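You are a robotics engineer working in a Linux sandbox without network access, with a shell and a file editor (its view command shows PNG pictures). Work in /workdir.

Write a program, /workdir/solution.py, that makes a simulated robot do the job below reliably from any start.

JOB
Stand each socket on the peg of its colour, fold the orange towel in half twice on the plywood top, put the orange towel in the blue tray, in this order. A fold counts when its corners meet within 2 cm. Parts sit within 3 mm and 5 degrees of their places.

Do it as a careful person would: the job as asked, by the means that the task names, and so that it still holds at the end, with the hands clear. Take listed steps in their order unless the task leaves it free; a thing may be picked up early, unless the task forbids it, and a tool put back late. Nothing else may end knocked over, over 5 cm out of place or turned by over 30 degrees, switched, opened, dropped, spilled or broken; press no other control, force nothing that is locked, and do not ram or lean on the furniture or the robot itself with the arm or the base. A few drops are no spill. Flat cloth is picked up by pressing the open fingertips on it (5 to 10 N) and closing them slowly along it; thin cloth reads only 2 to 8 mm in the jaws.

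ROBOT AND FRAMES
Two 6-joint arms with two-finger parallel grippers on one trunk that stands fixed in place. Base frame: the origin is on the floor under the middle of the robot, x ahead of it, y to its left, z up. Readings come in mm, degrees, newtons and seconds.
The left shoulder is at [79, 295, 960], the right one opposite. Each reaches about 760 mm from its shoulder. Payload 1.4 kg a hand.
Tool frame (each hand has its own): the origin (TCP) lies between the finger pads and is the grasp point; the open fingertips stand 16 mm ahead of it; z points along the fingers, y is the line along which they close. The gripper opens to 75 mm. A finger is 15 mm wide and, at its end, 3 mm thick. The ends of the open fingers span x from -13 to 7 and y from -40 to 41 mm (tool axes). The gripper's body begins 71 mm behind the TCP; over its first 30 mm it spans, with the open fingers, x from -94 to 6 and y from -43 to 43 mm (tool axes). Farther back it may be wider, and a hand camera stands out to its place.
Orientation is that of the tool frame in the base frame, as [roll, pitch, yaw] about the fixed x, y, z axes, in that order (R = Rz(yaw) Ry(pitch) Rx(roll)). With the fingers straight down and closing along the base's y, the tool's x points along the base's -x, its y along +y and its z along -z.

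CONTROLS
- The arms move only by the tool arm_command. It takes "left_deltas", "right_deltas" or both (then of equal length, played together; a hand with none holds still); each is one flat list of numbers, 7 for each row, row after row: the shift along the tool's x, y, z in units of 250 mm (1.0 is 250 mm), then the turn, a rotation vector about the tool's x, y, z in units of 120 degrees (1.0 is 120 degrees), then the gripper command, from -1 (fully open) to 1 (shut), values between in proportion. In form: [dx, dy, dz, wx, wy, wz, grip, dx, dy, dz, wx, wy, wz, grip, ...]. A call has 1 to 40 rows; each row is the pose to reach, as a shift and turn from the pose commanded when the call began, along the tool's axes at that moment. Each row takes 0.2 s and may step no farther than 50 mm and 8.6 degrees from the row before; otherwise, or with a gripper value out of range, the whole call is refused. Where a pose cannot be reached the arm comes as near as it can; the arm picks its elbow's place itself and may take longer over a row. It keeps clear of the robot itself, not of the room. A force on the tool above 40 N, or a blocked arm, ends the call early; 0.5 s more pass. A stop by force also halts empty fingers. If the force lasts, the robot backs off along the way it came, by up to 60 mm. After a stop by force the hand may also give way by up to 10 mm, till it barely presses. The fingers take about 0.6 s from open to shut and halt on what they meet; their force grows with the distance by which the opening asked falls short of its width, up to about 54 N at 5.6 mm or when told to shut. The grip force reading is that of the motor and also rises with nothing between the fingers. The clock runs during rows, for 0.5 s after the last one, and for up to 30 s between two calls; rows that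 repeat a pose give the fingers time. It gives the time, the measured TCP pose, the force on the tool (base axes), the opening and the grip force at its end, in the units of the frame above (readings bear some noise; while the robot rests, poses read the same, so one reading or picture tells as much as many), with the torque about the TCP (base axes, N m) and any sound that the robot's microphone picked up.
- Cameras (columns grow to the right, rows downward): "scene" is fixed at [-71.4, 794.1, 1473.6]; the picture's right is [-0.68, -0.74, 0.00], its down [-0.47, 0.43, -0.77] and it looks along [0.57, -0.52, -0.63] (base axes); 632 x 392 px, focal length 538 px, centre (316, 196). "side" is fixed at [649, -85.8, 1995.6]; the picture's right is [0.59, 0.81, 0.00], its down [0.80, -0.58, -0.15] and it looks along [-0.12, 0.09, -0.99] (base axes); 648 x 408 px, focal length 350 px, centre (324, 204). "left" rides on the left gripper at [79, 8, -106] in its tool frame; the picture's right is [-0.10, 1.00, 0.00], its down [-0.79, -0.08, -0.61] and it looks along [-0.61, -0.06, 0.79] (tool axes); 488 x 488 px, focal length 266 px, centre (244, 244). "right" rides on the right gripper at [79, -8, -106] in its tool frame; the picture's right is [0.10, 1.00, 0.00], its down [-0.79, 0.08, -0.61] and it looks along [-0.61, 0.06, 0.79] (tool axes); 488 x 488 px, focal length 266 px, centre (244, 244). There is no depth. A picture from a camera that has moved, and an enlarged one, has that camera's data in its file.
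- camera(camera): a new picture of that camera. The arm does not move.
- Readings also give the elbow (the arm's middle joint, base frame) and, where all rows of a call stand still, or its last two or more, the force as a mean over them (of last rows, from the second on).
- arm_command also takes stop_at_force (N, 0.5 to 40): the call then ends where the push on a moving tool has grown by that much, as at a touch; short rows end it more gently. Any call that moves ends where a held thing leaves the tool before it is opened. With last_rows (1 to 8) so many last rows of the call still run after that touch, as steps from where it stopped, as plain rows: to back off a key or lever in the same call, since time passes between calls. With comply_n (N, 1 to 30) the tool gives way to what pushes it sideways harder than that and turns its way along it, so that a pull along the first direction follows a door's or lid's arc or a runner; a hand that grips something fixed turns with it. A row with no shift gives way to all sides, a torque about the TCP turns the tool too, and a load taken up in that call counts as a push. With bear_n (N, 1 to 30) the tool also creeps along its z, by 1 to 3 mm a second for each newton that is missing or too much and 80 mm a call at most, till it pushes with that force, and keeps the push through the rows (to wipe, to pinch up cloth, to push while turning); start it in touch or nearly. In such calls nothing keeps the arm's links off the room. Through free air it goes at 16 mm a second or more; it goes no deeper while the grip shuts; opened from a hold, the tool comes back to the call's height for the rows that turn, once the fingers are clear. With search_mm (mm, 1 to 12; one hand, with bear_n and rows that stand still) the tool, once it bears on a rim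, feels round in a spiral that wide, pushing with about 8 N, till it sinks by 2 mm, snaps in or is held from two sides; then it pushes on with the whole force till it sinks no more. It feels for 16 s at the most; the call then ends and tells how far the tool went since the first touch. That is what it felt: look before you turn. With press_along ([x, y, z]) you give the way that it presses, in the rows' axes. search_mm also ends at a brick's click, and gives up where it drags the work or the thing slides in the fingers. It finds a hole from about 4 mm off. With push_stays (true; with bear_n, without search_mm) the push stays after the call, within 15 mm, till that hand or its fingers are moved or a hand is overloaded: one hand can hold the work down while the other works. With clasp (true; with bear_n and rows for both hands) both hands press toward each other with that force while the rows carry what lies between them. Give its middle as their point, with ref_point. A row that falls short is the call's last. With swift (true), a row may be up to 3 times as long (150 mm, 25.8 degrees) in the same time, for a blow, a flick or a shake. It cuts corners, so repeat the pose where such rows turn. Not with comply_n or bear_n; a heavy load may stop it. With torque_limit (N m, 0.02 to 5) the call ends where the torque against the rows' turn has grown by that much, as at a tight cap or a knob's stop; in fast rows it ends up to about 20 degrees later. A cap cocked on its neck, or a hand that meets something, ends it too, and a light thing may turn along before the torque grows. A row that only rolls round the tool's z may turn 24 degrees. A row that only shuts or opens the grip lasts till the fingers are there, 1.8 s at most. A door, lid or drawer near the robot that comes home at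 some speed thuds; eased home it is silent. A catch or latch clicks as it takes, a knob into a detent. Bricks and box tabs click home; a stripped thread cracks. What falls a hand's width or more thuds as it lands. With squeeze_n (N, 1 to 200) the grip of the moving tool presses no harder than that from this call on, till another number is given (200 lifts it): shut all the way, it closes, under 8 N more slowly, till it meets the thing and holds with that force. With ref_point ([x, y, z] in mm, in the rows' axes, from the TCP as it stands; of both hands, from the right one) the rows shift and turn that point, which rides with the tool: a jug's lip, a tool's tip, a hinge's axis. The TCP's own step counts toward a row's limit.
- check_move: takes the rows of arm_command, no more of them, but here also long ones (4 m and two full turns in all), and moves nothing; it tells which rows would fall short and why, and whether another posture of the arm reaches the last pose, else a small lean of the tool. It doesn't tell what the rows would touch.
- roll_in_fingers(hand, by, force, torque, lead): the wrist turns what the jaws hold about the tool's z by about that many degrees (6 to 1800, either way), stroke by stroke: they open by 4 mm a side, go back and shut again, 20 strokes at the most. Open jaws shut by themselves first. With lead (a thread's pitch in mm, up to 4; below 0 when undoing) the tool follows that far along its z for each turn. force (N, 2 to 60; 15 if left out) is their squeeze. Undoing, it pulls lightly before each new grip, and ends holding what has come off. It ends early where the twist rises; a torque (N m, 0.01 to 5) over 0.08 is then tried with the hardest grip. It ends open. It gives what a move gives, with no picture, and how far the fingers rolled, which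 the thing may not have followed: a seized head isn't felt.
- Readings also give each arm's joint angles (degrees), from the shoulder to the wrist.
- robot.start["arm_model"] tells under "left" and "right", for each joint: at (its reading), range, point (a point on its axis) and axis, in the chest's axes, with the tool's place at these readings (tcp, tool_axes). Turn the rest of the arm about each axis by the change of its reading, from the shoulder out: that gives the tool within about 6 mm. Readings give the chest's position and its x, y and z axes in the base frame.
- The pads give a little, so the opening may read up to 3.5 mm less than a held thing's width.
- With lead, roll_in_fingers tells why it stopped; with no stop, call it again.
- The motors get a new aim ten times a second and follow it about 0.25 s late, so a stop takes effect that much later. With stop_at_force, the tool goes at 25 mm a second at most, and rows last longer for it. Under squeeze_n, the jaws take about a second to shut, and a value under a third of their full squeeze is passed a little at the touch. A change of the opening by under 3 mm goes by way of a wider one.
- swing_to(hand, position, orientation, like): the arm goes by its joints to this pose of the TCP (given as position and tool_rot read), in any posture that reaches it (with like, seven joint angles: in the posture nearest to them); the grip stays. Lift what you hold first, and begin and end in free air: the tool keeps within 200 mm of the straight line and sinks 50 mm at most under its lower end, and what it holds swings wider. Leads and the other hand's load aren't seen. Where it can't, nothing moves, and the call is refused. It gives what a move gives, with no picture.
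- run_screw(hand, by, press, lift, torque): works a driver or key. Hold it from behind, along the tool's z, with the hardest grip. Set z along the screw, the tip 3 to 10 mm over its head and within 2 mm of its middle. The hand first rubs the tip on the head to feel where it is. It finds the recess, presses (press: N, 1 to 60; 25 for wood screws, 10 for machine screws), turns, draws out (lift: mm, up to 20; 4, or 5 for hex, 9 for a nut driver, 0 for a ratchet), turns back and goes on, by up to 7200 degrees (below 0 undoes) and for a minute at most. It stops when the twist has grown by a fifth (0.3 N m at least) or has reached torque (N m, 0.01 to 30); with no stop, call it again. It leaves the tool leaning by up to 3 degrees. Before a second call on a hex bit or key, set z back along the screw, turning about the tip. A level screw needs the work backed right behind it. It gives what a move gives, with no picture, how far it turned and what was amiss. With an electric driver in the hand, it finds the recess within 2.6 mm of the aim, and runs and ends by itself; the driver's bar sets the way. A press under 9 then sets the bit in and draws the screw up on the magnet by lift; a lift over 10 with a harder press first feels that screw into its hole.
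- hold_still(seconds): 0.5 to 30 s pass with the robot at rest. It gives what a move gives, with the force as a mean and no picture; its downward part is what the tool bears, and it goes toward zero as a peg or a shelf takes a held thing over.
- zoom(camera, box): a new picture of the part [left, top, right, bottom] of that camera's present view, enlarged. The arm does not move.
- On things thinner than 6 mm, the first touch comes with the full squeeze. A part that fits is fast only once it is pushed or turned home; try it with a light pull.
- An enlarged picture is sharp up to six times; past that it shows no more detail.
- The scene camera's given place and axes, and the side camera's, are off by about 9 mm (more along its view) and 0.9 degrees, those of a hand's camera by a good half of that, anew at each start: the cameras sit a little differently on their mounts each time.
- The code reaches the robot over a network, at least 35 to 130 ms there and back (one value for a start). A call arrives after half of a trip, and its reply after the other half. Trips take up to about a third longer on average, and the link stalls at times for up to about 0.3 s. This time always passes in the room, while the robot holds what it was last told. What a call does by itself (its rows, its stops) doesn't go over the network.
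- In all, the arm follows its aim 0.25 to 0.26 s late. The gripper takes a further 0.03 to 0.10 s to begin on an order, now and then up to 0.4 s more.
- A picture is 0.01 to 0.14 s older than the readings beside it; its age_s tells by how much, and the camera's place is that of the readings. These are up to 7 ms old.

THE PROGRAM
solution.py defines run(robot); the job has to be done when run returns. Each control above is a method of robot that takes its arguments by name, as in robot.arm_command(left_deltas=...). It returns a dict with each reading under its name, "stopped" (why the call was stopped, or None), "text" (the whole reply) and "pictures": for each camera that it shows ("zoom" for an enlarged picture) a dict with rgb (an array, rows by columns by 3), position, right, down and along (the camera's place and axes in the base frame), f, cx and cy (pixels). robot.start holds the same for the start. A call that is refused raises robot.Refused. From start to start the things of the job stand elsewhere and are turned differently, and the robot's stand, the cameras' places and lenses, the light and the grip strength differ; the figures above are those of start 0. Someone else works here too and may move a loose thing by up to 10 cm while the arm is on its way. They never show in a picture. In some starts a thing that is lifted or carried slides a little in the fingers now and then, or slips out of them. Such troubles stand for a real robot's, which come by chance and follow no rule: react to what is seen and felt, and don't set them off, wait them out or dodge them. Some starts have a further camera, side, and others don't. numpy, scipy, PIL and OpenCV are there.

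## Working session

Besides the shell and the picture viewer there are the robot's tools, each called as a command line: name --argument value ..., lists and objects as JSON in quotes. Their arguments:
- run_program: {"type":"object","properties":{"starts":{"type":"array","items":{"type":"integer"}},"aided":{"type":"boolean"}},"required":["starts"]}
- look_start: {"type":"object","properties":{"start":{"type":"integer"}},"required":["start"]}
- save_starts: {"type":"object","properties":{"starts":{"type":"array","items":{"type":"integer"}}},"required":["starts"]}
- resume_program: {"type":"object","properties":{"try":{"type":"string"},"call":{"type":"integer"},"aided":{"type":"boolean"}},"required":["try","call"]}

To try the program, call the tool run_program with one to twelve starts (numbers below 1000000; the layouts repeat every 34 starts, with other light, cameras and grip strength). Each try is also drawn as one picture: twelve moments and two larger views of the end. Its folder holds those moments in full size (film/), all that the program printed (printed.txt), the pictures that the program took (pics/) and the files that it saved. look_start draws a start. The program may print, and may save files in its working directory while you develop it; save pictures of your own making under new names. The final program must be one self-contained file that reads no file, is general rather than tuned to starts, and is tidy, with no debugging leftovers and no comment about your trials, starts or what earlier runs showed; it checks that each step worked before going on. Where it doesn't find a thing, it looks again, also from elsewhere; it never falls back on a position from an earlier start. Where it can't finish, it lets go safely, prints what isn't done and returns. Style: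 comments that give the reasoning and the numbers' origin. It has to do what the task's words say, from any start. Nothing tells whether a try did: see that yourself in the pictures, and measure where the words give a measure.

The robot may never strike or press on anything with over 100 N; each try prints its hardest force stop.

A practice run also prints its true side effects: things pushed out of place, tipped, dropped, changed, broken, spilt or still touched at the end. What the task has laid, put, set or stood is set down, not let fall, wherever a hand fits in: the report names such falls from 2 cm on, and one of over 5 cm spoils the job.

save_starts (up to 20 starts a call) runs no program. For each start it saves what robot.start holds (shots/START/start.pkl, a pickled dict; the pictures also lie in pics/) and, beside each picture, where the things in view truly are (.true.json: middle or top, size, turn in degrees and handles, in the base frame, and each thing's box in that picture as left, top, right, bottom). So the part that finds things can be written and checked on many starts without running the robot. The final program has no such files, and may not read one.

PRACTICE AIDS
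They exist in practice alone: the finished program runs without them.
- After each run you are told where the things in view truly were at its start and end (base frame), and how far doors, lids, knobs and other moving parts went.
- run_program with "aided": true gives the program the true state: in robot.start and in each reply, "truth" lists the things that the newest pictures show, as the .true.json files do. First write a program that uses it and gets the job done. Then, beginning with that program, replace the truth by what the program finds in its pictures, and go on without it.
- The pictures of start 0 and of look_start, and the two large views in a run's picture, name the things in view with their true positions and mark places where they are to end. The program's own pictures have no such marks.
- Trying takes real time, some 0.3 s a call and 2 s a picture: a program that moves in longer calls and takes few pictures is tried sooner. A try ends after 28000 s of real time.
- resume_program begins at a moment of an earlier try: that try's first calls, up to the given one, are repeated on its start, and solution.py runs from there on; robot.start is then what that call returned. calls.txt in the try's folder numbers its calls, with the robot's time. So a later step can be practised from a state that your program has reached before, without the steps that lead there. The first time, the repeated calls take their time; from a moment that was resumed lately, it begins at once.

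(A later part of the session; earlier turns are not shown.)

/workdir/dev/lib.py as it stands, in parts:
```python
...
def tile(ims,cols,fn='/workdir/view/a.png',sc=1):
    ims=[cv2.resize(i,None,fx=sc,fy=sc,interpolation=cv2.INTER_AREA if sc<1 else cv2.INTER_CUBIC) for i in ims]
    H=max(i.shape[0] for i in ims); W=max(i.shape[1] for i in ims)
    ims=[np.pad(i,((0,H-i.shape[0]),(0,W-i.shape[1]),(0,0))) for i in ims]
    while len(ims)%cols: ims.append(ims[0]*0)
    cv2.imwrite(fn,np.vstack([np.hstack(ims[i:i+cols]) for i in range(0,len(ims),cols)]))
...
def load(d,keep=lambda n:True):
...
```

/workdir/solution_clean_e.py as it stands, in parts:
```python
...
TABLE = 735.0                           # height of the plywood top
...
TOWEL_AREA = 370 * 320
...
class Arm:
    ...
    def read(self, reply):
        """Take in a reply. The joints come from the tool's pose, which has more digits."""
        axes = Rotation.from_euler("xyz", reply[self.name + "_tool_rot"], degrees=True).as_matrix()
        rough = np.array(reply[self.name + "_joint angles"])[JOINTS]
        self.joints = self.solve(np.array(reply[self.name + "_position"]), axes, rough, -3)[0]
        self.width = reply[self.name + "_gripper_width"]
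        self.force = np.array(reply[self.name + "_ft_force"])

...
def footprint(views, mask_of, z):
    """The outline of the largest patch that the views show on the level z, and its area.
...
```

```bash
cd /workdir && cat src/d_towelview.py src/e_rig.py src/f_survey.py
```

```text
# ---------------------------------------------------------------- towel, tray and fingers in pictures

def cloth_mask(view):
    """Under every light the towel's hue stays below 22 degrees and the wood's above 28."""
    hue, saturation, value = cv2.split(view.hsv)
    return (abs(hue - 15) < 10) & (saturation > .25) & (saturation * value > .13)


def wood_mask(view):
    hue, saturation, value = cv2.split(view.hsv)
    return (abs(hue - 40) < 15) & (saturation > .15) & (saturation * value > .04)


def tray_mask(view):
    hue, saturation, value = cv2.split(view.hsv)
    return (abs(hue - 211) < 13) & (saturation > .38) & (saturation * value > .08)


def largest_patch(mask):
    mask = cv2.morphologyEx(mask.astype(np.uint8), cv2.MORPH_OPEN, np.ones((3, 3)))
    outlines = cv2.findContours(mask, cv2.RETR_EXTERNAL, cv2.CHAIN_APPROX_NONE)[0]
    return max(outlines, key=cv2.contourArea)[:, 0].astype(float) if outlines else None


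def footprint(views, mask_of, z):
    """The outline of the largest patch that the views show on the level z, and its area.

    The views are laid out on a 2 mm grid that covers what the arms can reach.
    """
    cells = np.stack(np.meshgrid(np.arange(150., 900, 2), np.arange(-850., 850, 2), [z]), -1)[:, :, 0]
    covered = False
    for view in views:
        pixels = view.project(cells)
        covered = covered | view.shows(pixels) & (view.sample(mask_of(view).astype(np.float32), pixels) > .5)
    outline = largest_patch(covered)
    if outline is None:
        return None, 0
    return cells[tuple(outline.astype(int).T[::-1])], 4 * cv2.contourArea(outline.astype(np.float32))


def middle_of(points):
    return at_height(cv2.minAreaRect(points[:, :2].astype(np.float32))[0], TABLE)


def quadrangle(points):
    """The four points that span the largest area, counter-clockwise."""
    hull = cv2.convexHull(points[:, :2].astype(np.float32))[:, 0].astype(float)
    box = cv2.boxPoints(cv2.minAreaRect(hull.astype(np.float32))).astype(float)
    corners = sorted(box, key=lambda p: bearing(p - box.mean(0)))
    for k in list(range(4)) * 3:
        chord = corners[(k + 1) % 4] - corners[k - 1]
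        corners[k] = hull[np.argmax(hull @ [chord[1], -chord[0]])]
    return np.array([at_height(corner, points[0, 2]) for corner in corners])


CLOTH = np.array([.45, -.8, .35], np.float32)           # high on the towel, near zero on wood


def corner_pixels(view):
    """Corners of the flat towel: where two straight edges with wood outside meet squarely."""
    outline = largest_patch(cloth_mask(view))
    if outline is None:
        return []
    polygon = cv2.approxPolyDP(outline.astype(np.float32), 3, True)[:, 0]
    corners, wood, found = view.cast(polygon, TABLE + 1), wood_mask(view).astype(np.float32), []
    for k, corner in enumerate(corners):
        sides = corners[[(k + 1) % len(corners), k - 1]] - corner
        ways = unit(sides)
        if abs(ways[0] @ ways[1]) > .35 or length(sides).min() < 25:
            continue
        lines = []
        for side, way, inward in zip(sides, ways, ways[::-1]):
            points = corner + np.outer(np.linspace(5, min(70, length(side) - 3), 24), way)
            pixels, normals, good = view.edges(points, way, -inward, CLOTH, 5)
            good &= view.sample(wood, pixels + 3.5 * normals) > .5
            if good.sum() >= 14:
                dx, dy, x, y = cv2.fitLine(pixels[good].astype(np.float32), cv2.DIST_L1, 0, .01, .01).ravel()
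                line = np.array([dy, -dx, dx * y - dy * x])
                if (abs(pixels[good] @ line[:2] + line[2]) < .8).sum() >= 13:
                    lines.append(line)
        if len(lines) == 2:
            crossing = np.cross(*lines)
            found.append(crossing[:2] / crossing[2])
    return found


def corner_near(view, guess, outward, reach=50):
    """The towel's farthest point along `outward` within `reach` of `guess`, or None if
    neither wood nor the tray lies beyond that point, so that a finger may hide the rest."""
    outline = largest_patch(cloth_mask(view))
    if outline is None:
        return None
    places = view.cast(outline, guess[2])
    places = places[length(places - guess) < reach]
    if len(places) < 30:
        return None
    corner = places[np.argmax(places @ outward)]
    around = view.project([corner + 7 * turn(angle * Z) @ outward for angle in range(-90, 91, 20)])
    bare = (wood_mask(view) | tray_mask(view)).astype(np.float32)
    bare = cv2.morphologyEx(bare, cv2.MORPH_CLOSE, np.ones((7, 7)))
    return corner if view.sample(bare, around).mean() > .75 and view.shows(view.project(corner)) else None


def shortfall(view, corners):
    """How far the folded towel's top half ends short of the lower one, by the open corner.

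    Its edge throws a shadow, at whose border the light rises by over a tenth within 4 mm;
    creases are softer. The edge stands up a little, and so hides about 7 mm of the gap.
    """
    depths, inward = np.arange(6., 60), unit(np.cross(corners[3] - corners[0], Z))
    points = np.linspace(corners[3], corners[0], 60)[4:24, None] + depths[:, None] * inward
    light = np.log1p(view.sample(view.rgb.sum(-1), view.project(points)))
    rise = np.median(light[:, 4:] - light[:, :-4], 0)
    note('  rise', rise.max(), depths[rise.argmax() + 2])  #D
    return depths[rise.argmax() + 2] + 7 if rise.max() > .1 else 0


FINGERTIPS = np.array([[5.5, -39.3, 15.5], [5.5, 39.3, 15.5]])


def fingertip_pixels(view):
    """The two open fingertips as seen against the towel, or None."""
    place, axes = view.arm.true_pose(view.joints, view.way)
    warmth, per_mm, found = view.rgb[..., 0] - view.rgb[..., 2], view.f / 145, []
    grid = np.stack(np.meshgrid(np.arange(-13, 13, .15), np.arange(-13, 16, .15)), -1)
    for guess in view.project(place + FINGERTIPS @ axes.T):
        pixels = guess + grid * per_mm
        patch = view.sample(warmth, pixels, cv2.INTER_CUBIC)
        behind = np.percentile(patch, 70)
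        outline = largest_patch(patch < behind / 2)
        if behind < 35 or outline is None:
            return None
        top = outline[:, 1].min()
        tip = outline[outline[:, 1] < top + 8, 0]
        if top < 3 or outline[:, 1].max() < len(grid) - 2 or np.ptp(tip) > 45:
            return None
        found.append(pixels[int(top), int(round(tip.mean()))])
    return np.array(found)


# ---------------------------------------------------------------- moving and looking

def between(first, second, share):
    """The pose this share of the way from one pose to another."""
    return (first[0] + share * (second[0] - first[0]),
            turn(share * turn_vector(second[1] @ first[1].T)) @ first[1])


def steps_between(first, second, mm, degrees):
    return int(max(length(second[0] - first[0]) / mm,
                   length(turn_vector(second[1] @ first[1].T)) / degrees)) + 1


def gentle(tracks):
    """The same joint tracks, {arm: rows}, slowed so that the soft arm is not left swinging:
    no more than 4.5 degrees a row in shoulder and elbow, and eased in and out."""
    strides = np.max([abs(np.diff(track, axis=0))[:, :3].max(1) for track in tracks.values()], 0)
    clock = np.r_[0, np.cumsum(np.maximum(strides / 4.5, 1))]
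    times = np.linspace(0, clock[-1], int(clock[-1] + 1.9))
    times = np.sort(np.r_[times, np.array([1 / 3, clock[-1] - 1 / 3])[strides[[0, -1]] > 1.5]])
    return {arm: np.transpose([np.interp(times, clock, angles) for angles in np.transpose(track)])
            for arm, track in tracks.items()}


def as_deltas(origin, rows):
    """Rows of (place, axes, grip) in arm_command's form, from the commanded pose `origin`."""
    start, frame = origin[:2]
    return [float(value) for place, axes, grip in rows for value in
            (*frame.T @ (place - start) / 250, *turn_vector(frame.T @ axes) / 120, grip)]


def grip_for(opening):
    return float(np.clip(1 - 2 * opening / 75, -1, 1))


class Rig:
    """The robot, commanded in true poses."""

    def __init__(self, robot):
        self.robot = robot
        self.left, self.right = self.arms = [Arm(robot.start, name) for name in ("left", "right")]
        self.fixed = [name for name in ("scene", "side") if name in robot.start["pictures"]]

    def send(self, aims, grips=None, **options):
        """Play lists of joint aims, {arm: aims}, of equal length. Gives why it stopped, or None."""
        poses = {arm: [arm.forward(arm.aim)] for arm in aims}
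        for number, row in enumerate(zip(*aims.values())):
            ends = {arm: (poses[arm][-1], arm.forward(aim)[:2]) for arm, aim in zip(aims, row)}
            count = max(steps_between(*pair, 48, 8.2) for pair in ends.values())    # a row's limits
            for arm, pair in ends.items():
                arm.grip = grips[number] if grips else arm.grip
                poses[arm] += [(*between(*pair, (k + 1) / count), arm.grip) for k in range(count)]
        for first in range(0, len(poses[arm]) - 1, 40):
            deltas = {}
            for arm, chain in poses.items():
                origin, *rows = chain[first:first + 41]
                deltas[arm.name + "_deltas"] = as_deltas(origin, rows)
            reply = self.robot.arm_command(**deltas, **options)
            for arm in self.arms:
                arm.read(reply)
            if reply["stopped"]:
                break
        for arm in self.arms:           # a stop resets the command of both arms
            arm.aim = arm.joints if reply["stopped"] else aims.get(arm, [arm.aim])[-1]
        return reply["stopped"]

    def follow(self, paths, step=35, free=True):
        """Move through lists of true poses, {arm: poses}, at `step` mm a row.

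        Each joint's aim leads by its friction. After a move through `free` air, what is
        left over corrects that figure, and the next move starts from where the arm is.
        """
        tracks = {arm: [arm.joints - PLAY * arm.way] for arm in paths}
        last = {arm: arm.pose() for arm in paths}
        for row in zip(*paths.values()):
            count = max(steps_between(last[arm], pose, step, min(6.5, step / 2.5))
                        for arm, pose in zip(paths, row))
            for arm, pose in zip(paths, row):
                for k in range(count):          # the joints bridge what is out of reach on the way
                    place, axes = between(last[arm], pose, (k + 1) / count)
                    joints = arm.joints_for(place, axes, tracks[arm][-1])[0]
                    near = length(arm.true_pose(joints, 0)[0] - place) < 20
                    tracks[arm].append(joints if near else tracks[arm][-1])
                if not near:
                    raise Trouble(f"the {arm.name} arm does not reach far enough")
                last[arm] = pose
        return self.play(gentle(tracks), free)

    def play(self, tracks, free):
        aims, before = {arm: [] for arm in tracks}, {arm: arm.way for arm in tracks}
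        for arm, track in tracks.items():
            for earlier, joints in zip(track, track[1:]):
                arm.way = np.clip(arm.way + (joints - earlier) / .05, -1, 1)
                aims[arm].append(joints + (arm.friction + PLAY) * arm.way)
        stopped = self.send(aims)
        if free and not stopped:
            for arm, track in tracks.items():
                short = np.clip(track[-1] + PLAY * arm.way - arm.joints, -.6, .6)
                arm.friction = np.clip(arm.friction + .08 * short * (arm.way - before[arm]),
                                       .4 * FRICTION, 1.7 * FRICTION)
                off = arm.joints + arm.friction * arm.way - arm.aim
                arm.aim = arm.aim + off - np.clip(.35 * off, -.2, .2)   # that part is chance
        return stopped

    def move(self, arm, place, axes, step=35, free=True):
        return self.follow({arm: [(place, axes)]}, step, free)

    def settle(self, arm, place, axes, within):
        """Bring the tool to `within` mm of a pose, ready to go straight down from it.

        Friction is only predictable in a joint that has just moved. So every joint steps
        back a little and runs up to its angle from the side that it will go on from.
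        """
        goal = arm.joints_for(place, axes, arm.joints)[0]
        onward = arm.joints_for(place - 10 * Z, axes, goal)[0] - goal
        back = goal - np.where(onward < -.02, -1, 1) * [.3, .5, .5, .6, .5, .5]
        for _ in range(3):
            track = [arm.joints - PLAY * arm.way, back, back, (back + goal) / 2, goal]
            if self.play({arm: track}, True) or length((arm.pose()[0] - place) * [1, 1, .5]) < within:
                return

    def can_reach(self, arm, place, axes):
        """Whether the joints reach this pose and the robot's own body leaves room for it."""
        joints, reached = arm.joints_for(place, axes, margin=5)
        deltas = as_deltas(arm.forward(arm.aim), [(*arm.forward(joints)[:2], arm.grip)])
        return reached and "fall short" not in self.robot.check_move(**{arm.name + "_deltas": deltas})["text"]

    def press(self, arm, newtons):
        """Bear down where the tool stands.

        A deeper aim would make the soft wrist skid. Instead each joint is aimed off by
        just the angle at which its spring gives its share of the force.
        """
        torque = -newtons * np.degrees(arm.forward(arm.joints)[2][2]) / 1000
        arm.way = np.clip(torque / STIFFNESS / arm.friction, -1, 1)
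        aim = arm.joints + torque / STIFFNESS + arm.friction * arm.way
        self.send({arm: [(arm.aim + aim) / 2, aim, aim]})

    def open_to(self, openings, rows=3, **options):
        """Set the fingers, {arm: mm}, and leave the arms' aims as they are."""
        for arm, opening in openings.items():
            arm.grip = grip_for(opening)
        return self.send({arm: [arm.aim] * rows for arm in openings}, **options)

    def picture(self, arm, at, zoom):
        if at is None:
            return self.robot.camera(camera=arm.name)["pictures"][arm.name]
        whole = View(self.robot.start["pictures"][arm.name], arm)
        half = whole.size / 2 / zoom
        middle = np.clip(whole.project(at), half, whole.size - half)
        box = [int(round(edge)) for edge in (*middle - half, *middle + half)]
        return self.robot.zoom(camera=arm.name, box=box)["pictures"]["zoom"]

    def look(self, arm, at=None, zoom=1):
        """A hand camera's view, enlarged round the point `at` if one is given. A camera
        that is not where the last reading put it is still swinging, so it looks again."""
        for _ in range(3):
            picture, (place, axes, _) = self.picture(arm, at, zoom), arm.forward(arm.joints)
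            if length(place + axes @ arm.lens - picture["position"]) < 1.2:
                break
            note('swinging', length(place + axes @ arm.lens - picture["position"]))  #D
            arm.read(self.robot.hold_still(seconds=.7))
        return View(picture, arm)

    def rest_pose(self, arm):
        """High over the table's front, on the arm's own side, clear of everything."""
        return at_height(arm.base + 220 * X + 30 * arm.side * Y, TABLE + 235), hand_axes(0, 15)

    def rest(self, *arms):
        self.follow({arm: [self.rest_pose(arm)] for arm in arms})

    def view_pose(self, arm, target, distance, lean, swing=0, roll=0, above=24):
        """A pose that shows `target` so many degrees above the picture's middle, clear of
        the fingers. A hand that leans more reaches farther, so it leans as it must."""
        lens, lens_axes = arm.mount()
        sight = lens_axes @ turn(above * X) @ Z
        for nearer in (1, .85, .7):
            for more in (0, 5, 10, -5, 15, -10, 20, 25, 30, 40):
                axes = hand_axes(bearing(target - arm.base) + swing, lean + more, roll)
                place = target - axes @ (lens + nearer * distance * sight)
                if place[0] > 200 and place[2] > TABLE + 85 and arm.reaches(place, axes):
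                    return place, axes
        return self.rest_pose(arm)

    def look_at(self, arm, target, distance, lean, swing=0, roll=0, above=24, zoom=1):
        self.move(arm, *self.view_pose(arm, target, distance, lean, swing, roll, above))
        return self.look(arm, target if zoom > 1 else None, zoom)


# ---------------------------------------------------------------- calibration

# How large Arm.errors tend to be. The hand's 2 to 6 degrees arise in the wrist.
ERROR_SPREAD = np.array([.3, .3, .3, 2.5, 1.5, 3.5, 7, 4, 7, .35, .35, .35, 3])


def calibrate(arm, tips, sightings, rail=None, may_drop=2):
    """Fit the arm's errors so that all its views agree on what lies on the table.

    `tips` is a view with its fingertip pixels, which tie the camera to the fingers.
    `sightings` are (view, {name: pixel}); a name is ("label", k) on the rail, or
    (kind, k, z) for a point of unknown place at the height z. Gives the rail and the
    typical misfit in standard deviations.
    """
    casts = {}
    for view, seen in sightings:
        for name in seen:
            if name[0] != "label":
                casts.setdefault(name, []).append(view.cast(seen[name], name[2])[:2])
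    x = np.r_[arm.errors, rail.pose if rail else np.zeros(3),
              np.ravel([np.median(points, 0) for points in casts.values()])]

    def unpack(v):
        arm.set_errors(v[:13])
        places = {name: at_height(xy, name[2]) for name, xy in zip(casts, v[16:].reshape(-1, 2))}
        return {**places, **{("label", k): p for k, p in enumerate(Rail(v[13:16]).labels)}}

    def misfit(view, seen, places, nudge=0):
        pose = arm.camera(view.joints + nudge, view.way)
        return (view.project([places[name] for name in seen], pose) - list(seen.values())).ravel()

    # Besides 0.5 px on each point, each view has about 0.12 degrees of chance in each joint.
    weights, places = [], unpack(x)
    for view, seen in sightings:
        chance = np.array([misfit(view, seen, places, .12 * e) - misfit(view, seen, places) for e in np.eye(6)])
        values, vectors = np.linalg.eigh(chance.T @ chance + .25 * np.eye(2 * len(seen)))
        weights.append(vectors / np.sqrt(values) @ vectors.T)

    def residuals(v):
        places = unpack(v)
        return np.concatenate([w @ misfit(*s, places) for w, s in zip(weights, sightings)] + [
            (tips[0].project(FINGERTIPS, arm.mount()) - tips[1]).ravel() * 400 / tips[0].f])
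    for scale in (100, 8, 4):           # ever less say for outliers, such as a point that was moved
        x = robust_fit(residuals, x, lambda v: v[:13] / ERROR_SPREAD / scale, scale, 3)
    # A false point, such as a numeral taken for a label, drags the others of its view along.
    places = unpack(x)
    off, seen, name = max(((length(misfit(view, {name: seen[name]}, places)), seen, name)
                           for view, seen in sightings for name in seen), key=lambda point: point[0])
    note('  worst', off, name)  #D
    if off > 5 and may_drop:
        del seen[name]
        return calibrate(arm, tips, [s for s in sightings if s[1]], rail, may_drop - 1)
    return Rail(x[13:16]), np.percentile(abs(residuals(x)), 85)


# ---------------------------------------------------------------- first look round

def look_round(rig, arm):
    """Views of the table: first the fixed cameras', then this hand's as it sweeps it."""
    for name in rig.fixed:
        yield View(rig.robot.camera(camera=name)["pictures"][name])
    for reach in (480, 560, 380):
        for heading in (0, 35, -30):
            target = at_height(arm.base + reach * turn(-arm.side * heading * Z) @ X, TABLE)
            yield rig.look_at(arm, target, 400, 20)


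def find_roughly(rig, arm, mask_of, area, name):
    """The middle of the patch that has about this area, to a few cm."""
    best = None, 0
    for view in look_round(rig, arm):
        patch = footprint([view], mask_of, TABLE)
        if best[1] < patch[1] < 1.8 * TOWEL_AREA:       # a larger one is the table in a false colour
            best = patch
        if best[1] > .7 * area:
            break
    if best[1] < .2 * area:
        raise Trouble(f"the {name} is nowhere to be seen")
    return middle_of(best[0])


def see_fingertips(rig, arm, towel):
    """The fingertips against the towel. Two views must agree, as a sheen can look like one."""
    rig.open_to({arm: 75})
    seen = []
    for distance, swing in ((340, 0), (310, 15), (310, -15), (280, 30), (280, -30), (260, 0)):
        rig.move(arm, *rig.view_pose(arm, towel, distance, 10, swing, above=7))
        place, axes = arm.pose()
        view = rig.look(arm, place + axes @ FINGERTIPS.mean(0), 2)
        pixels = fingertip_pixels(view)
        if pixels is not None:
            if any(abs(pixels - view.centre - earlier).max() < 2.5 for earlier in seen):
                return view, pixels
            seen.append(pixels - view.centre)
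    raise Trouble(f"the {arm.name} fingertips cannot be made out")


def name_corners(view, known):
    """The towel's corners in a view, named after the nearest of those seen so far."""
    seen = {}
    for pixel in corner_pixels(view):
        place = view.cast(pixel, TABLE + 1.5)
        if not known or length(np.array(known) - place).min() > 120:
            known.append(place)
        seen["corner", int(length(np.array(known) - place).argmin()), TABLE + 1.5] = pixel
    return seen


def sight_towel(rig, arm, towel):
    """The towel's corners from many sides: sightings for `calibrate`, and no rail."""
    views = [rig.look_at(arm, towel, distance, lean, swing * arm.side, 0, 20)
             for distance, lean, swing in ((400, 20, -25), (420, 25, 30), (440, 0, 0))]
    near, known = towel + [-150, 170 * arm.side, 0], []         # about the nearest corner
    for distance, lean, roll in ((330, 0, 0), (220, 25, 0), (220, 0, -50), (210, 0, 70)):
        views.append(rig.look_at(arm, near, distance, lean, 0, roll * arm.side))
    return [(view, name_corners(view, known)) for view in views], None


def find_rail(rig, arm):
    for view in look_round(rig, arm):
        labels = find_labels(view)
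        if labels:
            view = rig.look_at(arm, rail_from(view, labels).labels[3], 340, 15)
            labels = find_labels(view)
        if len(labels) >= 5:
            return rail_from(view, labels)
    raise Trouble("the peg rail is nowhere to be seen")


def sight_rail(rig, arm):
    """The rail's labels from many sides: sightings for `calibrate`, and the rail roughly."""
    rail, sightings = find_rail(rig, arm), []
    # Leaning forward keeps the wrist, whose error is not yet known, well off its end stop.
    for label, distance, lean, swing, roll, above in (
            (3, 340, 15, 0, 0, 24), (3, 270, 20, 0, 45, 24), (1, 210, 25, -25, 0, 24),
            (5, 210, 25, 25, 0, 24), (3, 270, 20, 0, -45, 24), (5, 330, 25, 25, 0, 12),
            (1, 330, 25, -25, 0, 12)):
        view = rig.look_at(arm, rail.labels[label], distance, lean, swing, roll, above)
        sightings.append((view, {("label", k): pixel for k, pixel in find_labels(view).items()}))
    return sightings, rail


def get_ready(rig, arm):
    """Calibrate an arm where it needs to be most exact: the left one on the rail, the right
    one on the towel. Gives the rail and the towel's middle."""
    for limit in 1.2, 2, 4:             # a sound fit is off by under one standard deviation
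        arm.set_errors(np.zeros(13))
        towel = find_roughly(rig, arm, cloth_mask, TOWEL_AREA, "towel")
        tips = see_fingertips(rig, arm, towel)
        sightings, rail = sight_rail(rig, arm) if arm is rig.left else sight_towel(rig, arm, towel)
        sightings = [(view, seen) for view, seen in sightings if seen]
        rail, misfit = calibrate(arm, tips, sightings, rail)
        note('rail' if arm is rig.left else 'cal', [len(s[1]) for s in sightings], arm.errors, misfit)  #D
        if len(sightings) >= 4 and misfit < limit:
            return rail, towel
    raise Trouble(f"the {arm.name} hand's pictures do not agree with each other")
```

```bash
cd /workdir && cat src/g_cloth.py src/i_towel.py src/y_main.py; cat dev/e21.py dev/lib.py
```

```text
# ---------------------------------------------------------------- handling cloth

def touch_down(rig, arm, tip, axes, opening):
    """Bring the open fingertips straight down to `tip`. Tells whether they got there, for
    an arm stops short without a word where it would come too near the other one."""
    place, axes = tip_pose(arm, tip, axes)
    arm.grip = grip_for(opening)
    rig.move(arm, place + 24 * Z, axes, 25)
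    rig.settle(arm, place + 22 * Z, axes, 2.5)
    rig.move(arm, place - Z, axes, 6, False)
    note('  at', arm.pose()[0] - place)  #D
    return length(arm.pose()[0] - place) < 12


def pinch(rig, arm, tip, axes, opening, newtons, drift=(0, 0, 0)):
    """Press the open fingertips down round `tip` and shut them slowly, raising a pleat, while
    the hand moves by `drift`. Gives the thickness of what they hold."""
    if not touch_down(rig, arm, at_height(tip, TABLE), axes, opening):
        return 0
    sideways = np.linalg.solve(arm.forward(arm.joints)[2], np.r_[drift, 0, 0, 0]) / opening
    for _ in range(4):                  # a pleat that gives way ends the call and the push with it
        rig.press(arm, newtons)
        note('  touch', tip_of(arm) - at_height(tip, TABLE), arm.pose()[1][2, 1] * 57, arm.force)  #D
        openings = [*np.arange(arm.width - 3.2, 0, -3.2), 0, 0]
        aims = [arm.aim + sideways * (arm.width - mm) for mm in openings]
        if not rig.send({arm: aims}, grips=[grip_for(mm) for mm in openings]):
            break
    note('  pinch', arm.name, arm.width, tip_of(arm) - at_height(tip, TABLE))  #D
    return arm.width


def scoop(rig, arm, edge, inward, tilt):
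    """Slide one finger under a folded edge, which bulges, and shut the other onto it.

    That takes all layers flat, where a pleat would shift them. Gives their thickness.
    """
    along = np.cross(inward, Z)
    axes, opening = turn(tilt * along) @ hand_axes(bearing(along), 0), 50
    tip = at_height(edge - 12 * inward, TABLE) + (opening / 2 + 2) * axes[:, 1]
    arm.grip = grip_for(opening)
    rig.move(arm, *tip_pose(arm, tip + 70 * Z, axes))
    if not touch_down(rig, arm, tip, axes, opening):
        return 0
    rig.press(arm, 2)                   # to feel the table; a finger that went on pressing would jam
    place, axes = arm.pose()
    note('scoop0', tilt, np.degrees(np.arcsin(axes[2, :2])), tip_of(arm) - tip, arm.force)  #D
    rig.follow({arm: [(place - Z + reach * inward, axes) for reach in (0, 36)]}, 5, False)
    note('scoop1', tip_of(arm) - tip, arm.force)  #D
    openings = np.linspace(opening, 0, 9)[[*range(1, 9), 8, 8]]
    rig.send({arm: [arm.aim] * len(openings)}, grips=[grip_for(mm) for mm in openings])
    rig.open_to({arm: 0}, 2)
    note('  pinch', arm.name, arm.width, tip_of(arm) - tip)  #D
    return arm.width


# ---------------------------------------------------------------- folding the towel

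LAYER = 1.0             # mm that a layer of the towel reads in the jaws; a pleat has two
FIRST_SPAN = 42         # the fingers' opening for pinching up one layer,
SECOND_SPAN = 50        # and two, which need more cloth to buckle
ON_WOOD = 5             # how far outside the edge the outer finger is set: twice the aim's error


def facing_in(arm, heading):
    """Tool axes for the first fold: closing along `heading`, the wrists leaning apart."""
    return hand_axes(heading - 90 * arm.side, 10)


class Towel:
    """Folds the towel away from the robot, then to the left, and draws it into the tray."""

    def __init__(self, rig, middle):
        self.rig, self.middle = rig, middle
        self.sides = self.whole = None  # near, right, far and left side: as last seen, and unfolded

    def outline_of(self, guess, mask_of, z, offsets):
        """Look straight along the table at a thing, and again if it was not in the middle."""
        rig, arm = self.rig, self.rig.right
        arm.grip = grip_for(75)
        for _ in range(3):
            swing = -bearing(guess - arm.base)
            views = [rig.look_at(arm, guess + offset * X, 340 + abs(offset), 0, swing, above=22)
                     for offset in offsets]
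            outline = footprint(views, mask_of, z)[0]
            if outline is None or length(middle_of(outline) - guess) < 35:
                break
            guess = middle_of(outline)
        return outline

    def survey(self, offsets=(0,)):
        """The towel's corners: near left, near right, far right, far left."""
        outline = self.outline_of(self.middle, cloth_mask, TABLE + 2, offsets)
        if outline is None:
            guess = find_roughly(self.rig, self.rig.right, cloth_mask, TOWEL_AREA / 4, "towel")
            outline = self.outline_of(guess, cloth_mask, TABLE + 2, offsets)
        if outline is None:
            raise Trouble("the towel is out of the hand camera's sight")
        self.middle, corners = middle_of(outline), quadrangle(outline)
        corners = np.roll(corners, -np.argmax(corners @ (Y - X)), 0)
        self.sides = length(corners - np.roll(corners, -1, 0))
        note('towel', self.sides.round())  #D
        return corners

    def confirm(self, shares, slack):
        """Check that the sides have shrunk to these shares of the whole towel's."""
        for offsets in (0,), (40,), (-40,):
            corners = self.survey(offsets)
            if (abs(self.sides - np.tile(shares, 2) * self.whole) < np.tile(slack, 2)).all():
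                return corners
        raise Trouble("the towel's corners do not meet")

    def glide(self, hands, forward, way, step):
        """Move fingertips, {arm: (spot, axes)}, through (mm forward of the spot, mm high)."""
        return self.rig.follow({arm: [tip_pose(arm, at_height(spot + ahead * forward, TABLE + height), axes)
                                      for ahead, height in way] for arm, (spot, axes) in hands.items()}, step)

    def carry(self, hands, forward, way, step):
        """Glide with the cloth. A pleat that settles in the jaws stops a call, so then go on."""
        for _ in range(3):
            stopped = self.glide(hands, forward, way, step)
            if min(arm.width for arm in hands) < LAYER / 2:
                raise Trouble("the towel has slipped from the fingers")
            if not stopped:
                return
            done = min((tip_of(arm) - spot) @ forward for arm, (spot, _) in hands.items())
            way = [point for point in way[:-1] if point[0] > done] + [way[-1]]
        raise Trouble(stopped)

    def release(self, arm, opening):
        self.rig.open_to({arm: opening}, 4)
        self.glide({arm: (tip_of(arm), arm.pose()[1])}, X, [(0, 85)], 15)

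    def fold_over(self, hands, corners, forward, arc, pile=0, doubt=0):
        """Lay the held edge on the opposite one, which lies `pile` mm thick.

        Each hand aims by the corner under it as its own camera shows it, so its errors
        cancel. Of a corner's shift, the share `doubt` is put down to the camera, up to
        10 mm. The pleat is opened short of the edge, and the rear finger unrolls it.
        """
        across = np.cross(Z, forward)
        seen = {}
        for way in arc, [(-40, 40 + pile)], [(-75, 80)]:
            self.carry(hands, forward, way, 15)
            for arm in set(hands) - set(seen):
                outward = unit(forward + np.sign((corners[arm] - hands[arm][0]) @ across) * across)
                corner = corner_near(self.rig.look(arm), corners[arm], outward, 60)
                note('  far', arm.name, arm.width, None if corner is None else corner - corners[arm])  #D
                if corner is not None:
                    seen[arm] = corner - np.clip((corner - corners[arm]) * doubt, -10, 10)
            if len(seen) == len(hands):
                break
        else:
            raise Trouble("the towel's far corners cannot be made out")
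        hands = {arm: (spot + seen[arm] - corners[arm], axes) for arm, (spot, axes) in hands.items()}
        corners.update(seen)
        self.carry(hands, forward, [(-12, 28 + pile), (0, 8 + pile)], 9)
        note('  laid', *[tip_of(arm) - at_height(h[0], TABLE) for arm, h in hands.items()]); tw('laid')  #D
        self.rig.open_to({arm: 26 for arm in hands}, 2)
        self.glide(hands, forward, [(50, 8 + pile)], 10)
        self.glide(hands, forward, [(55, 40), (30, 100)], 20)

    def pinch_near_corner(self, arm, guess, ahead, axes):
        """Pinch the near edge, one finger on the wood. Gives the corner as this hand's
        camera places it and the pinch's distance from it along the edge, or None.

        A pleat leaves a crease, so it is made away from the corner where the arms have room.
        """
        outward = arm.side * np.cross(Z, ahead)
        for inset, newtons in (55, 6), (35, 8), (20, 10):
            corner = corner_near(self.rig.look(arm), guess, unit(outward - ahead))
            if corner is not None:
                tip = corner + (FIRST_SPAN / 2 - ON_WOOD) * ahead - inset * outward
                if pinch(self.rig, arm, tip, axes, FIRST_SPAN, newtons) > 1.5 * LAYER:
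                    return corner, inset
                self.release(arm, FIRST_SPAN)
                guess = corner
            self.glide({arm: (guess - (2 * inset - 60) * outward, axes)}, ahead, [(10, 105)], 25)
        return None

    def take_near_edge(self):
        """Lift the near edge in both hands. Gives the edge's least x, and for each hand how
        far off its camera saw the corner and how far from the corner it holds."""
        rig = self.rig
        for _ in range(3):
            corners = self.survey((70, -70))
            ahead = unit(corners[2] + corners[3] - corners[0] - corners[1])
            hands, holds = {}, {}
            for arm, corner in zip(rig.arms, corners):
                arm.grip = grip_for(FIRST_SPAN)
                hands[arm] = corner - 25 * arm.side * np.cross(Z, ahead), facing_in(arm, bearing(ahead))
            self.glide(hands, ahead, [(15, 75)], 35)
            for arm, guess in zip(rig.arms, corners):
                held = self.pinch_near_corner(arm, guess, ahead, hands[arm][1])
                if not held:
                    break
                holds[arm] = held[0] - guess, held[1]
            else:
                self.carry({arm: (tip_of(arm), hands[arm][1]) for arm in hands}, ahead, [(0, 20)], 10)
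                return corners[:, 0].min(), holds
            for arm in holds:           # the towel may have been moved, so begin anew
                self.release(arm, FIRST_SPAN)
            rig.rest(rig.left)
        raise Trouble("the hands get no hold of the towel")

    def first_fold(self):
        rig = self.rig
        near, holds = self.take_near_edge()
        self.whole = self.sides
        # Drawing the towel in smooths it, squares it to the table and brings it within reach.
        far = np.array([max(near + 150, 445), self.middle[1] + 5, TABLE + 1])
        hands, far_corners = {}, {}
        for arm, (camera_off, inset) in holds.items():
            far_corners[arm] = far + camera_off + arm.side * (self.whole[0] / 2 + 1) * Y
            # The top layer goes 3 mm to the left: where it overhangs the right edge, the
            # next pinch would catch little of the layer below.
            lay = [ON_WOOD + 1 - FIRST_SPAN, 3 - (inset - 2) * arm.side, 0]
            hands[arm] = far_corners[arm] + lay, facing_in(arm, 0)
        self.carry(hands, X, [(-180, 135)], 15)
        self.fold_over(hands, far_corners, X, [(-121, 125), (-39, 60)])
        rig.rest(rig.left)
        self.middle = at_height(sum(far_corners.values()) / 2 - self.whole[1] / 4 * X, TABLE)
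        gaps('fold1', ((0, 3), (1, 2)))  #D
        return self.confirm((1, .5), (35, 16))

    def lies_at(self, corner, left):
        """Whether there is still cloth on the table just inside this far right corner."""
        view, ahead = self.rig.look(self.rig.right), np.cross(left, Z)
        points = [corner + a * left - b * ahead for a in (15, 25, 35) for b in (10, 18, 26)]
        note('  left behind', view.sample(cloth_mask(view).astype(np.float32), view.project(points)).mean())  #D
        return view.sample(cloth_mask(view).astype(np.float32), view.project(points)).mean() > .5

    def take_right_edge(self, corners):
        """Lift both layers of the right edge. Gives the hand, the far corner and the way left.

        A finger on the cloth would drag the top layer alone. So the hand is tilted by
        4 degrees, the two layers' height over its span. It then bears on the outer finger,
        which pushes both edges up against the inner one.
        """
        rig, arm = self.rig, self.rig.right
        for inset, drift in (90, 0), (75, 20), (100, 25):       # a drift pushes the edges farther
            left = unit(corners[0] + corners[3] - corners[1] - corners[2])
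            ahead = np.cross(left, Z)
            axes, arm.grip = hand_axes(bearing(ahead), 0), grip_for(SECOND_SPAN)
            self.glide({arm: (corners[2] + 10 * left, axes)}, ahead, [(10 + drift, 85)], 35)
            corner = corner_near(rig.look(arm), corners[2], unit(ahead - left))
            note('  corner', None if corner is None else corner - corners[2])  #D
            if corner is not None:
                tip = corner + (SECOND_SPAN / 2 - ON_WOOD - 1) * left - inset * ahead
                thickness = pinch(rig, arm, tip, turn(4 * ahead) @ axes, SECOND_SPAN, 7, drift * left)
                hand = {arm: (tip_of(arm), axes)}
                if thickness > 1.5 * LAYER:
                    self.glide(hand, left, [(0, 20), (15, 35)], 10)
                    self.glide(hand, left, [(60, 85)], 15)
                    note('  w', arm.width); tw('lifted')  #D
                    if arm.width > LAYER and not self.lies_at(corner, left):
                        return hand, corner, left
                # Lay back what was lifted, and stroke the pleat out toward the edge.
                self.glide(hand, left, [(15, 25), (5, 10)], 10)
                rig.open_to({arm: 18}, 2)
                self.glide({arm: (corner - inset * ahead, axes)}, left, [(-10, 8), (-10, 85)], 10)
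                gaps('missed', ((0, 3), (1, 2)))  #D
            corners = self.survey()
        raise Trouble("the hand gets no hold of both layers")

    def second_fold(self, corners):
        arm = self.rig.right
        hand, corner, left = self.take_right_edge(corners)
        (spot, axes), ahead = hand[arm], np.cross(left, Z)
        target = {arm: corner + (self.whole[0] - 4) * left}
        # The pleat unrolls by 37 mm; the rest of the span went into pushing the edges inward.
        # The top half is laid 3 mm too far, since a grip at the fold can only draw it back.
        hand = {arm: (target[arm] + ((spot - corner) @ ahead + 1) * ahead + (3 - 37) * left, axes)}
        # This corner lies 19 cm ahead of the camera, so an error in its height shows mainly in x.
        self.fold_over(hand, target, left, [(-147, 100), (-62, 65)], pile=5, doubt=(.9, .2, 0))
        self.middle = at_height(target[arm] - self.whole[1] / 4 * ahead - self.whole[0] / 4 * left, TABLE)
        gaps('fold2', ((0, 3), (1, 3), (2, 3)))  #D
        self.confirm((.5, .5), (20, 30))

    def find_tray(self, guess):
        """The tray's middle, its axes (x across, y toward the robot's left) and half sizes."""
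        outline = self.outline_of(guess, tray_mask, TABLE + TRAY_RIM, (50, -50))
        if outline is None:
            raise Trouble("the tray is out of the hand camera's sight")
        centre, _, yaw = cv2.minAreaRect(outline[:, :2].astype(np.float32))
        axes = turn(wrap(yaw, 90) * Z)
        note('tray', at_height(centre, TABLE) - ttray()[0], np.ptp(outline @ axes, axis=0), wrap(yaw - ttray()[1], 90))  #D
        return at_height(centre, TABLE), axes, np.ptp(outline @ axes, axis=0)[:2] / 2

    def take_folded_edge(self, corners, tray):
        """Grip all layers at the second fold. Gives the hand's axes relative to the towel.

        A thin hold has only the fold's crest, and would draw the top half off the lower one.
        Lifting the crest bends the fold's foot up, so that the next try gets under it.
        """
        rig, arm = self.rig, self.rig.right
        for layers in 3.3, 4.5, 1.5, 1.5:       # a crest reads up to 3 layers, and 4 once bent
            edge, ahead = (corners[1] + corners[2]) / 2, unit(corners[2] - corners[1])
            left = np.cross(Z, ahead)
            if outside(tray, edge) > 40:
                body = edge + np.array([a * ahead - b * left for a in (-20, 40, 100) for b in (90, 150)])
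                note('room', outside(tray, body).min())  #D
                if scoop(rig, arm, edge, left, 64 if outside(tray, body).min() > 0 else 40) > layers * LAYER:
                    return ahead, hand_axes(0, 0)
                hand = {arm: (tip_of(arm), arm.pose()[1])}
                self.glide(hand, left, [(15, 52)], 6)
                rig.open_to({arm: 45}, 4)
                self.glide(hand, left, [(-10, 57), (-10, 85)], 15)
            else:                       # the tray leaves no room to scoop
                thickness = pinch(rig, arm, edge + 7 * left, hand_axes(bearing(ahead) + 90, 0), 55, 7)
                if thickness > min(layers, 2.5) * LAYER:
                    return ahead, hand_axes(90, 0)
                self.release(arm, 45)
            corners = self.survey()
        raise Trouble("the hand gets no hold of the folded towel")

    def draw_in(self, corners, tray):
        """Draw the towel over the tray's rim by its folded edge. Lifted clear, it would hang
        and tuck its layers under when set down."""
        arm, (centre, frame, _) = self.rig.right, tray
        ahead, hold = self.take_folded_edge(corners, tray)
        spot, inlet = tip_of(arm), -frame[:, 1]
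        gaps('pinched', ((0, 3), (1, 3), (2, 3)))  #D
        # At a far tray, the near side of it spares the hand some of its lean.
        away = at_height(centre + 62 * inlet - arm.base, 0)
        hand = {arm: (centre - np.clip((length(away) - 520) / 5, 0, 25) * unit(away), frame @ hold)}
        try:
            self.carry({arm: (spot, turn(bearing(ahead) * Z) @ hold)}, np.cross(ahead, Z), [(0, 30), (15, 60)], 15)
            self.carry(hand, inlet, [(np.clip((spot - centre) @ inlet + 60, -170, -50), 60), (-40, 60)], 15)
            gaps('rim', ((0, 3), (1, 3), (2, 3)))  #D
            self.carry(hand, inlet, [(35, 45), (65, 18)], 12)
            note('  w', arm.width)  #D
        except Trouble as trouble:      # it can be taken up again where it lies
            print(f"Setback: {trouble}.")
        self.middle = at_height(tip_of(arm) - 70 * inlet, TABLE)
        self.rig.open_to({arm: 40}, 2)
        self.glide({arm: (tip_of(arm), frame @ hold)}, -X, [(0, 40), (25, 100)], 15)

    def to_tray(self):
        rig = self.rig
        rig.rest(rig.right)
        guess = find_roughly(rig, rig.right, tray_mask, TRAY_AREA, "tray")
        for tries_left in 3, 2, 1, 0:
            tray = self.find_tray(guess)
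            guess, corners = tray[0], self.survey()
            gaps('end', ((0, 3), (1, 3), (2, 3))); note('inside', outside(tray, corners))  #D
            if outside(tray, corners).max() < 5:        # a raised edge seems to lie farther out
                break
            if not tries_left:
                raise Trouble("the towel does not lie wholly in the tray")
            self.draw_in(corners, tray)
        corners = self.confirm((.5, .5), (20, 30))
        if shortfall(rig.look(rig.right), corners) >= 20:
            raise Trouble("the towel lies in the tray, but its halves have slid 2 cm apart")


def outside(tray, points):
    """How far points lie outside the tray's rim; below zero inside it."""
    centre, axes, half = tray
    return (abs((points - centre) @ axes)[..., :2] - half).max(-1)


# ---------------------------------------------------------------- the job

def withdraw(rig):
    """Lower any cloth that is still held, let go of it, and take both hands clear."""
    holding = [arm for arm in rig.arms if arm.grip == grip_for(0)]
    if holding:
        rig.follow({arm: [(arm.pose()[0] - max(tip_of(arm)[2] - TABLE - TRAY_RIM, 0) * Z, arm.pose()[1])]
                    for arm in holding}, 10, False)
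        rig.open_to({arm: 45 for arm in holding}, 4)
    for arm in rig.arms:
        place, axes = arm.pose()
        rig.follow({arm: [(at_height(place, max(place[2], TABLE + 110)), axes), rig.rest_pose(arm)]})


def run(robot):
    rig = Rig(robot)
    undone = ["the sockets on their pegs", "the first fold", "the second fold", "the folded towel in the tray"]
    try:
        rig.rest(*rig.arms)
        Sockets(rig, rig.left, get_ready(rig, rig.left)[0]).run()
        undone.pop(0)
        rig.rest(rig.left)
        towel = Towel(rig, get_ready(rig, rig.right)[1])
        corners = towel.first_fold()
        undone.pop(0)
        towel.second_fold(corners)
        undone.pop(0)
        towel.to_tray()
        print("The job is done.")
    except Exception as trouble:        # whatever it was, the hands still have to let go
        print(f"Stopped: {trouble}. Not done: {', '.join(undone)}.")
    try:
        withdraw(rig)
    except (Trouble, robot.Refused) as trouble:
        print(f"The hands may not be clear: {trouble}.")
_run=run
_send=Rig.send
def _capped(self,*a,**k):
    if SPY.n>560: raise Trouble('capped')
    return _send(self,*a,**k)
Rig.send=_capped
KINDS=[('dark',[.55]*3,0,0),('bright',[1.65]*3,0,0),('blur',[1]*3,.9,3.5),('warm',[1.22,1,.8],0,0),('cold',[.8,1,1.2],0,0),('magenta',[1.15,.95,1.12],0,0),('green',[.88,1.05,.88],0,0)]
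def spoil(r):
    for p in (r.get('pictures') or {}).values():
        i=p['rgb'].astype(np.float32)*KIND[1]
        if KIND[2]: i=cv2.GaussianBlur(i,(0,0),KIND[2])+np.random.normal(0,KIND[3],i.shape)
        p['rgb']=np.clip(i+.5,0,255).astype(np.uint8)
def run(robot):
    global KIND
    s=spy(robot); quiet(); KIND=KINDS[(layout()+3)%34%7]; print(0,'lay',KIND[0]); spoil(s.start)
    note0=Spy.note; Spy.note=lambda s,r:(spoil(r),note0(s,r))
    try: _run(s)
    finally: dump()
import glob,pickle,json,os
exec(''.join(open(f).read() for f in sorted(glob.glob('/workdir/src/[a-y]_*.py'))))
np.set_printoptions(precision=2,suppress=True,linewidth=200)
def truth(n):
    th={}
    for f in glob.glob(f'/workdir/shots/{n%34}/pics/*.true.json'):
        for t in json.load(open(f))['things']: th[t['name']]=t
    return th
def tile(ims,cols,fn='/workdir/view/a.png',sc=1):
    ims=[cv2.resize(i,None,fx=sc,fy=sc,interpolation=cv2.INTER_AREA if sc<1 else cv2.INTER_CUBIC) for i in ims]
    H=max(i.shape[0] for i in ims); W=max(i.shape[1] for i in ims)
    ims=[np.pad(i,((0,H-i.shape[0]),(0,W-i.shape[1]),(0,0))) for i in ims]
    while len(ims)%cols: ims.append(ims[0]*0)
    cv2.imwrite(fn,np.vstack([np.hstack(ims[i:i+cols]) for i in range(0,len(ims),cols)]))
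def bgr(v): return np.ascontiguousarray(v.rgb[:,:,::-1].astype(np.uint8))
def dot(im,u,c=(0,255,0),r=1):
    for p in np.reshape(u,(-1,2)):
        if np.abs(p).max()<5000: cv2.circle(im,(int(round(p[0])),int(round(p[1]))),r,c,-1)
def oldviews(d):
    out=[]
    for t,r,c in pickle.load(open(d+'/log.pkl','rb')):
        if t.startswith('move'): last=r; cmd=c
        elif t in('cam','zoom'):
            for k,p in r['pictures'].items():
                if k!='zoom': h=k
                v=View(p); v.reading=last; v.cmd=cmd; v.hand=h; v.zoom=k=='zoom'; out.append(v)
    return out
def load(d,keep=lambda n:True):
    start,L=pickle.load(open(glob.glob(f'/workdir/runs/{d}/log.pkl')[0],'rb'))
    arms={n:Arm(start,n) for n in('left','right')}; out=[]
    for l in L:
        if not keep(l['n']): continue
        a=arms.get(l['arm'])
        if a: a.joints,a.way=l['joints'],l['way']; a.set_errors(np.r_[l['errors'],0][:13])
        v=View(l['picture'],a); v.l=l; v.n=l['n']; out.append(v)
    return start,arms,out
```

```bash
cd /workdir && cat > dev/b1.py <<'E'
exec(open('/workdir/dev/lib.py').read())
start,arms,vs=load('082_start270')
ims=[]
for v in vs:
    o,a=footprint([v],cloth_mask,TABLE)
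    print(v.n,v.l['arm'],a,a/TOWEL_AREA,(v.rgb.max(-1)>250).mean())
    ims.append(np.clip(v.rgb,0,255)[:,:,::-1].astype(np.uint8))
print([a.gains for a in arms.values()])
tile(ims[:6],3,sc=.7)
E
python dev/b1.py
```

```text
2 None 16982.0 0.14342905405405407 0.17370753681219323
3 None 5766.0 0.048699324324324327 0.21328068264342775
5 left 6328.0 0.05344594594594595 0.45339374496103196
7 left 7410.0 0.06258445945945947 0.4895651370599301
9 left 128.0 0.001081081081081081 0.2492861461972588
11 left 7344.0 0.062027027027027025 0.4987612536952432
13 left 9930.0 0.08386824324324324 0.5742995834453104
15 left 90.0 0.0007601351351351352 0.23851955119591509
17 left 11866.0 0.10021959459459459 0.38719010346681
19 left 6396.0 0.054020270270270274 0.3789261959150766
21 left 178.0 0.0015033783783783784 0.31749277747917226
[array([1.01, 1.  , 1.01]), array([0.99, 1.  , 1.03])]
```

View /workdir/view/a.png

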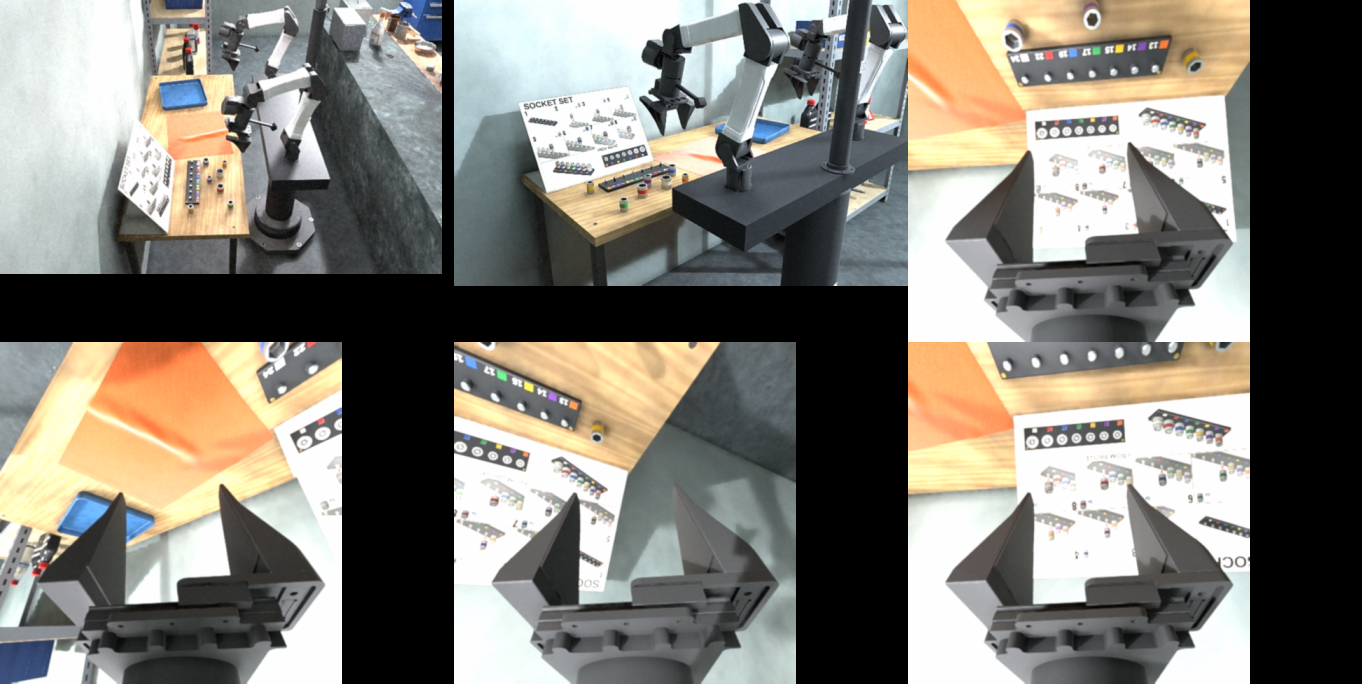

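```bash
cd /workdir && cat dev/clean.py dev/cast.py; ls runs/075_start333 runs/075_start333/pics | head -30; ls shots | wc -l
```

```text
exec(open('/workdir/dev/lib.py').read())
from PIL import Image
def note(*a): print(*a)
def pic(f):
    j=json.load(open(f)); j['rgb']=np.array(Image.open(f[:-4]+'png').convert('RGB')); return j
def files(r):
    return sorted([f for f in glob.glob(f'/workdir/runs/{r}/pics/*.json') if '/000_' not in f and 'scene' not in f and 'side' not in f],key=lambda f:int(os.path.basename(f).split('_')[0]))
def num(f): return int(os.path.basename(f).split('_')[0])
def mkview(f,arm,way=None):
    j=pic(f); A=np.array([j[k] for k in('right','down','along')]).T; R=Rotation.from_matrix(A@arm.lens_axes.T).as_matrix()
    q=arm.solve(np.array(j['position'])-R@arm.lens,R,np.array([0,35,85,40,90,0.]),-10)[0]
    arm.way=np.sign(q-arm.joints) if way is None else way; arm.joints=q; v=View(j,arm); v.n=num(f); return v
def leftcal(r,verbose=True):
    start=pickle.load(open(f'/workdir/shots/{r[9:]}/start.pkl','rb')); arm=Arm(start,'left')
    fs=files(r); z=[k for k,f in enumerate(fs) if 'zoom' in f][0]
    while 'zoom' in fs[z+1]: z+=1
    V=[mkview(f,arm) for f in fs[z:z+9]]
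    tips=(V[0],fingertip_pixels(V[0])); rail=rail_from(V[1],find_labels(V[1]))
    S=[(v,{('label',k):p for k,p in find_labels(v).items()}) for v in V[2:]]
    if verbose: print('rough',rail.pose,[(v.n,sorted(k[1] for k in s)) for v,s in S])
    S=[s for s in S if s[1]]
    rail,m=calibrate(arm,tips,S,rail)
    if verbose: print(rail.pose,arm.errors,m)
    return start,arm,rail,tips,S
exec(open('/workdir/dev/clean.py').read())
from multiprocessing import Pool
def regions(v,th,hand):
    px=np.stack(np.meshgrid(np.arange(0,v.size[0],3),np.arange(0,v.size[1],3)),-1).reshape(-1,2)
    if hand: px=px[px[:,1]<185]
    P=v.cast(px,TABLE); C=v.rgb[px[:,1],px[:,0]]
    q=np.array(th['orange towel']['corners'])[:,:2]; c=q.mean(0)
    d=np.max([ (P[:,:2]-q[k])@(n*np.sign(n@(q[k]-c))) for k in range(4) for n in [unit((q[k]-q[k-1])[::-1]*[1,-1])]],0)
    top=np.array(th['plywood top']['top']); tray=np.array(th['blue tray'].get('top') or th['blue tray']['centre'])
    wood=(abs(P[:,0]-top[0]+20)<200)&(abs(P[:,1]-top[1])<570)&(d>35)&(length((P-tray)[:,:2])>200)&((P[:,0]<390)|(P[:,1]<150))
    g=lambda m: np.median(C[m],0) if m.sum()>150 else np.full(3,np.nan)
    return g(d<-45),g(wood)
def one(d):
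    n=int(d.split('start')[1]); th=truth(n); out={'n':n,'d':d}
    for cam in 'left','right','scene','side':
        fs=sorted(glob.glob(f'{d}/pics/*_{cam}.json'),key=num)
        if not fs: continue
        try: V=[View(pic(f)) for f in fs[:9 if cam in('left','right') else 1]]
        except Exception as e: continue
        R=np.array([regions(v,th,cam in('left','right')) for v in V])
        B=np.array([np.median(v.rgb[400:470,190:300].reshape(-1,3),0) for v in V]) if cam in('left','right') else None
        out[cam]=(R,B)
    return out
if __name__=='__main__':
    D={}
    for d in sorted(glob.glob('/workdir/runs/*_start*')):
        n=int(d.split('start')[1]); k=len(glob.glob(d+'/pics/*.png'))
        if k>D.get(n,(0,0))[0] and int(d.split('/')[-1][:3]) : D[n]=(k,d)
    with Pool(os.cpu_count()) as p: R=p.map(one,[d for k,d in D.values()])
    pickle.dump(R,open('/tmp/cast.pkl','wb')); print(len(R),os.cpu_count())
runs/075_start333:
calls.txt
film
film.png
pics
printed.txt
solution.py

runs/075_start333/pics:
000_left.json
000_left.png
000_right.json
000_right.png
000_scene.json
000_scene.png
000_side.json
000_side.png
002_scene.json
002_scene.png
006_zoom.json
006_zoom.png
008_zoom.json
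008_zoom.png
009_scene.json
009_scene.png
010_side.json
010_side.png
012_left.json
012_left.png
014_left.json
39
```

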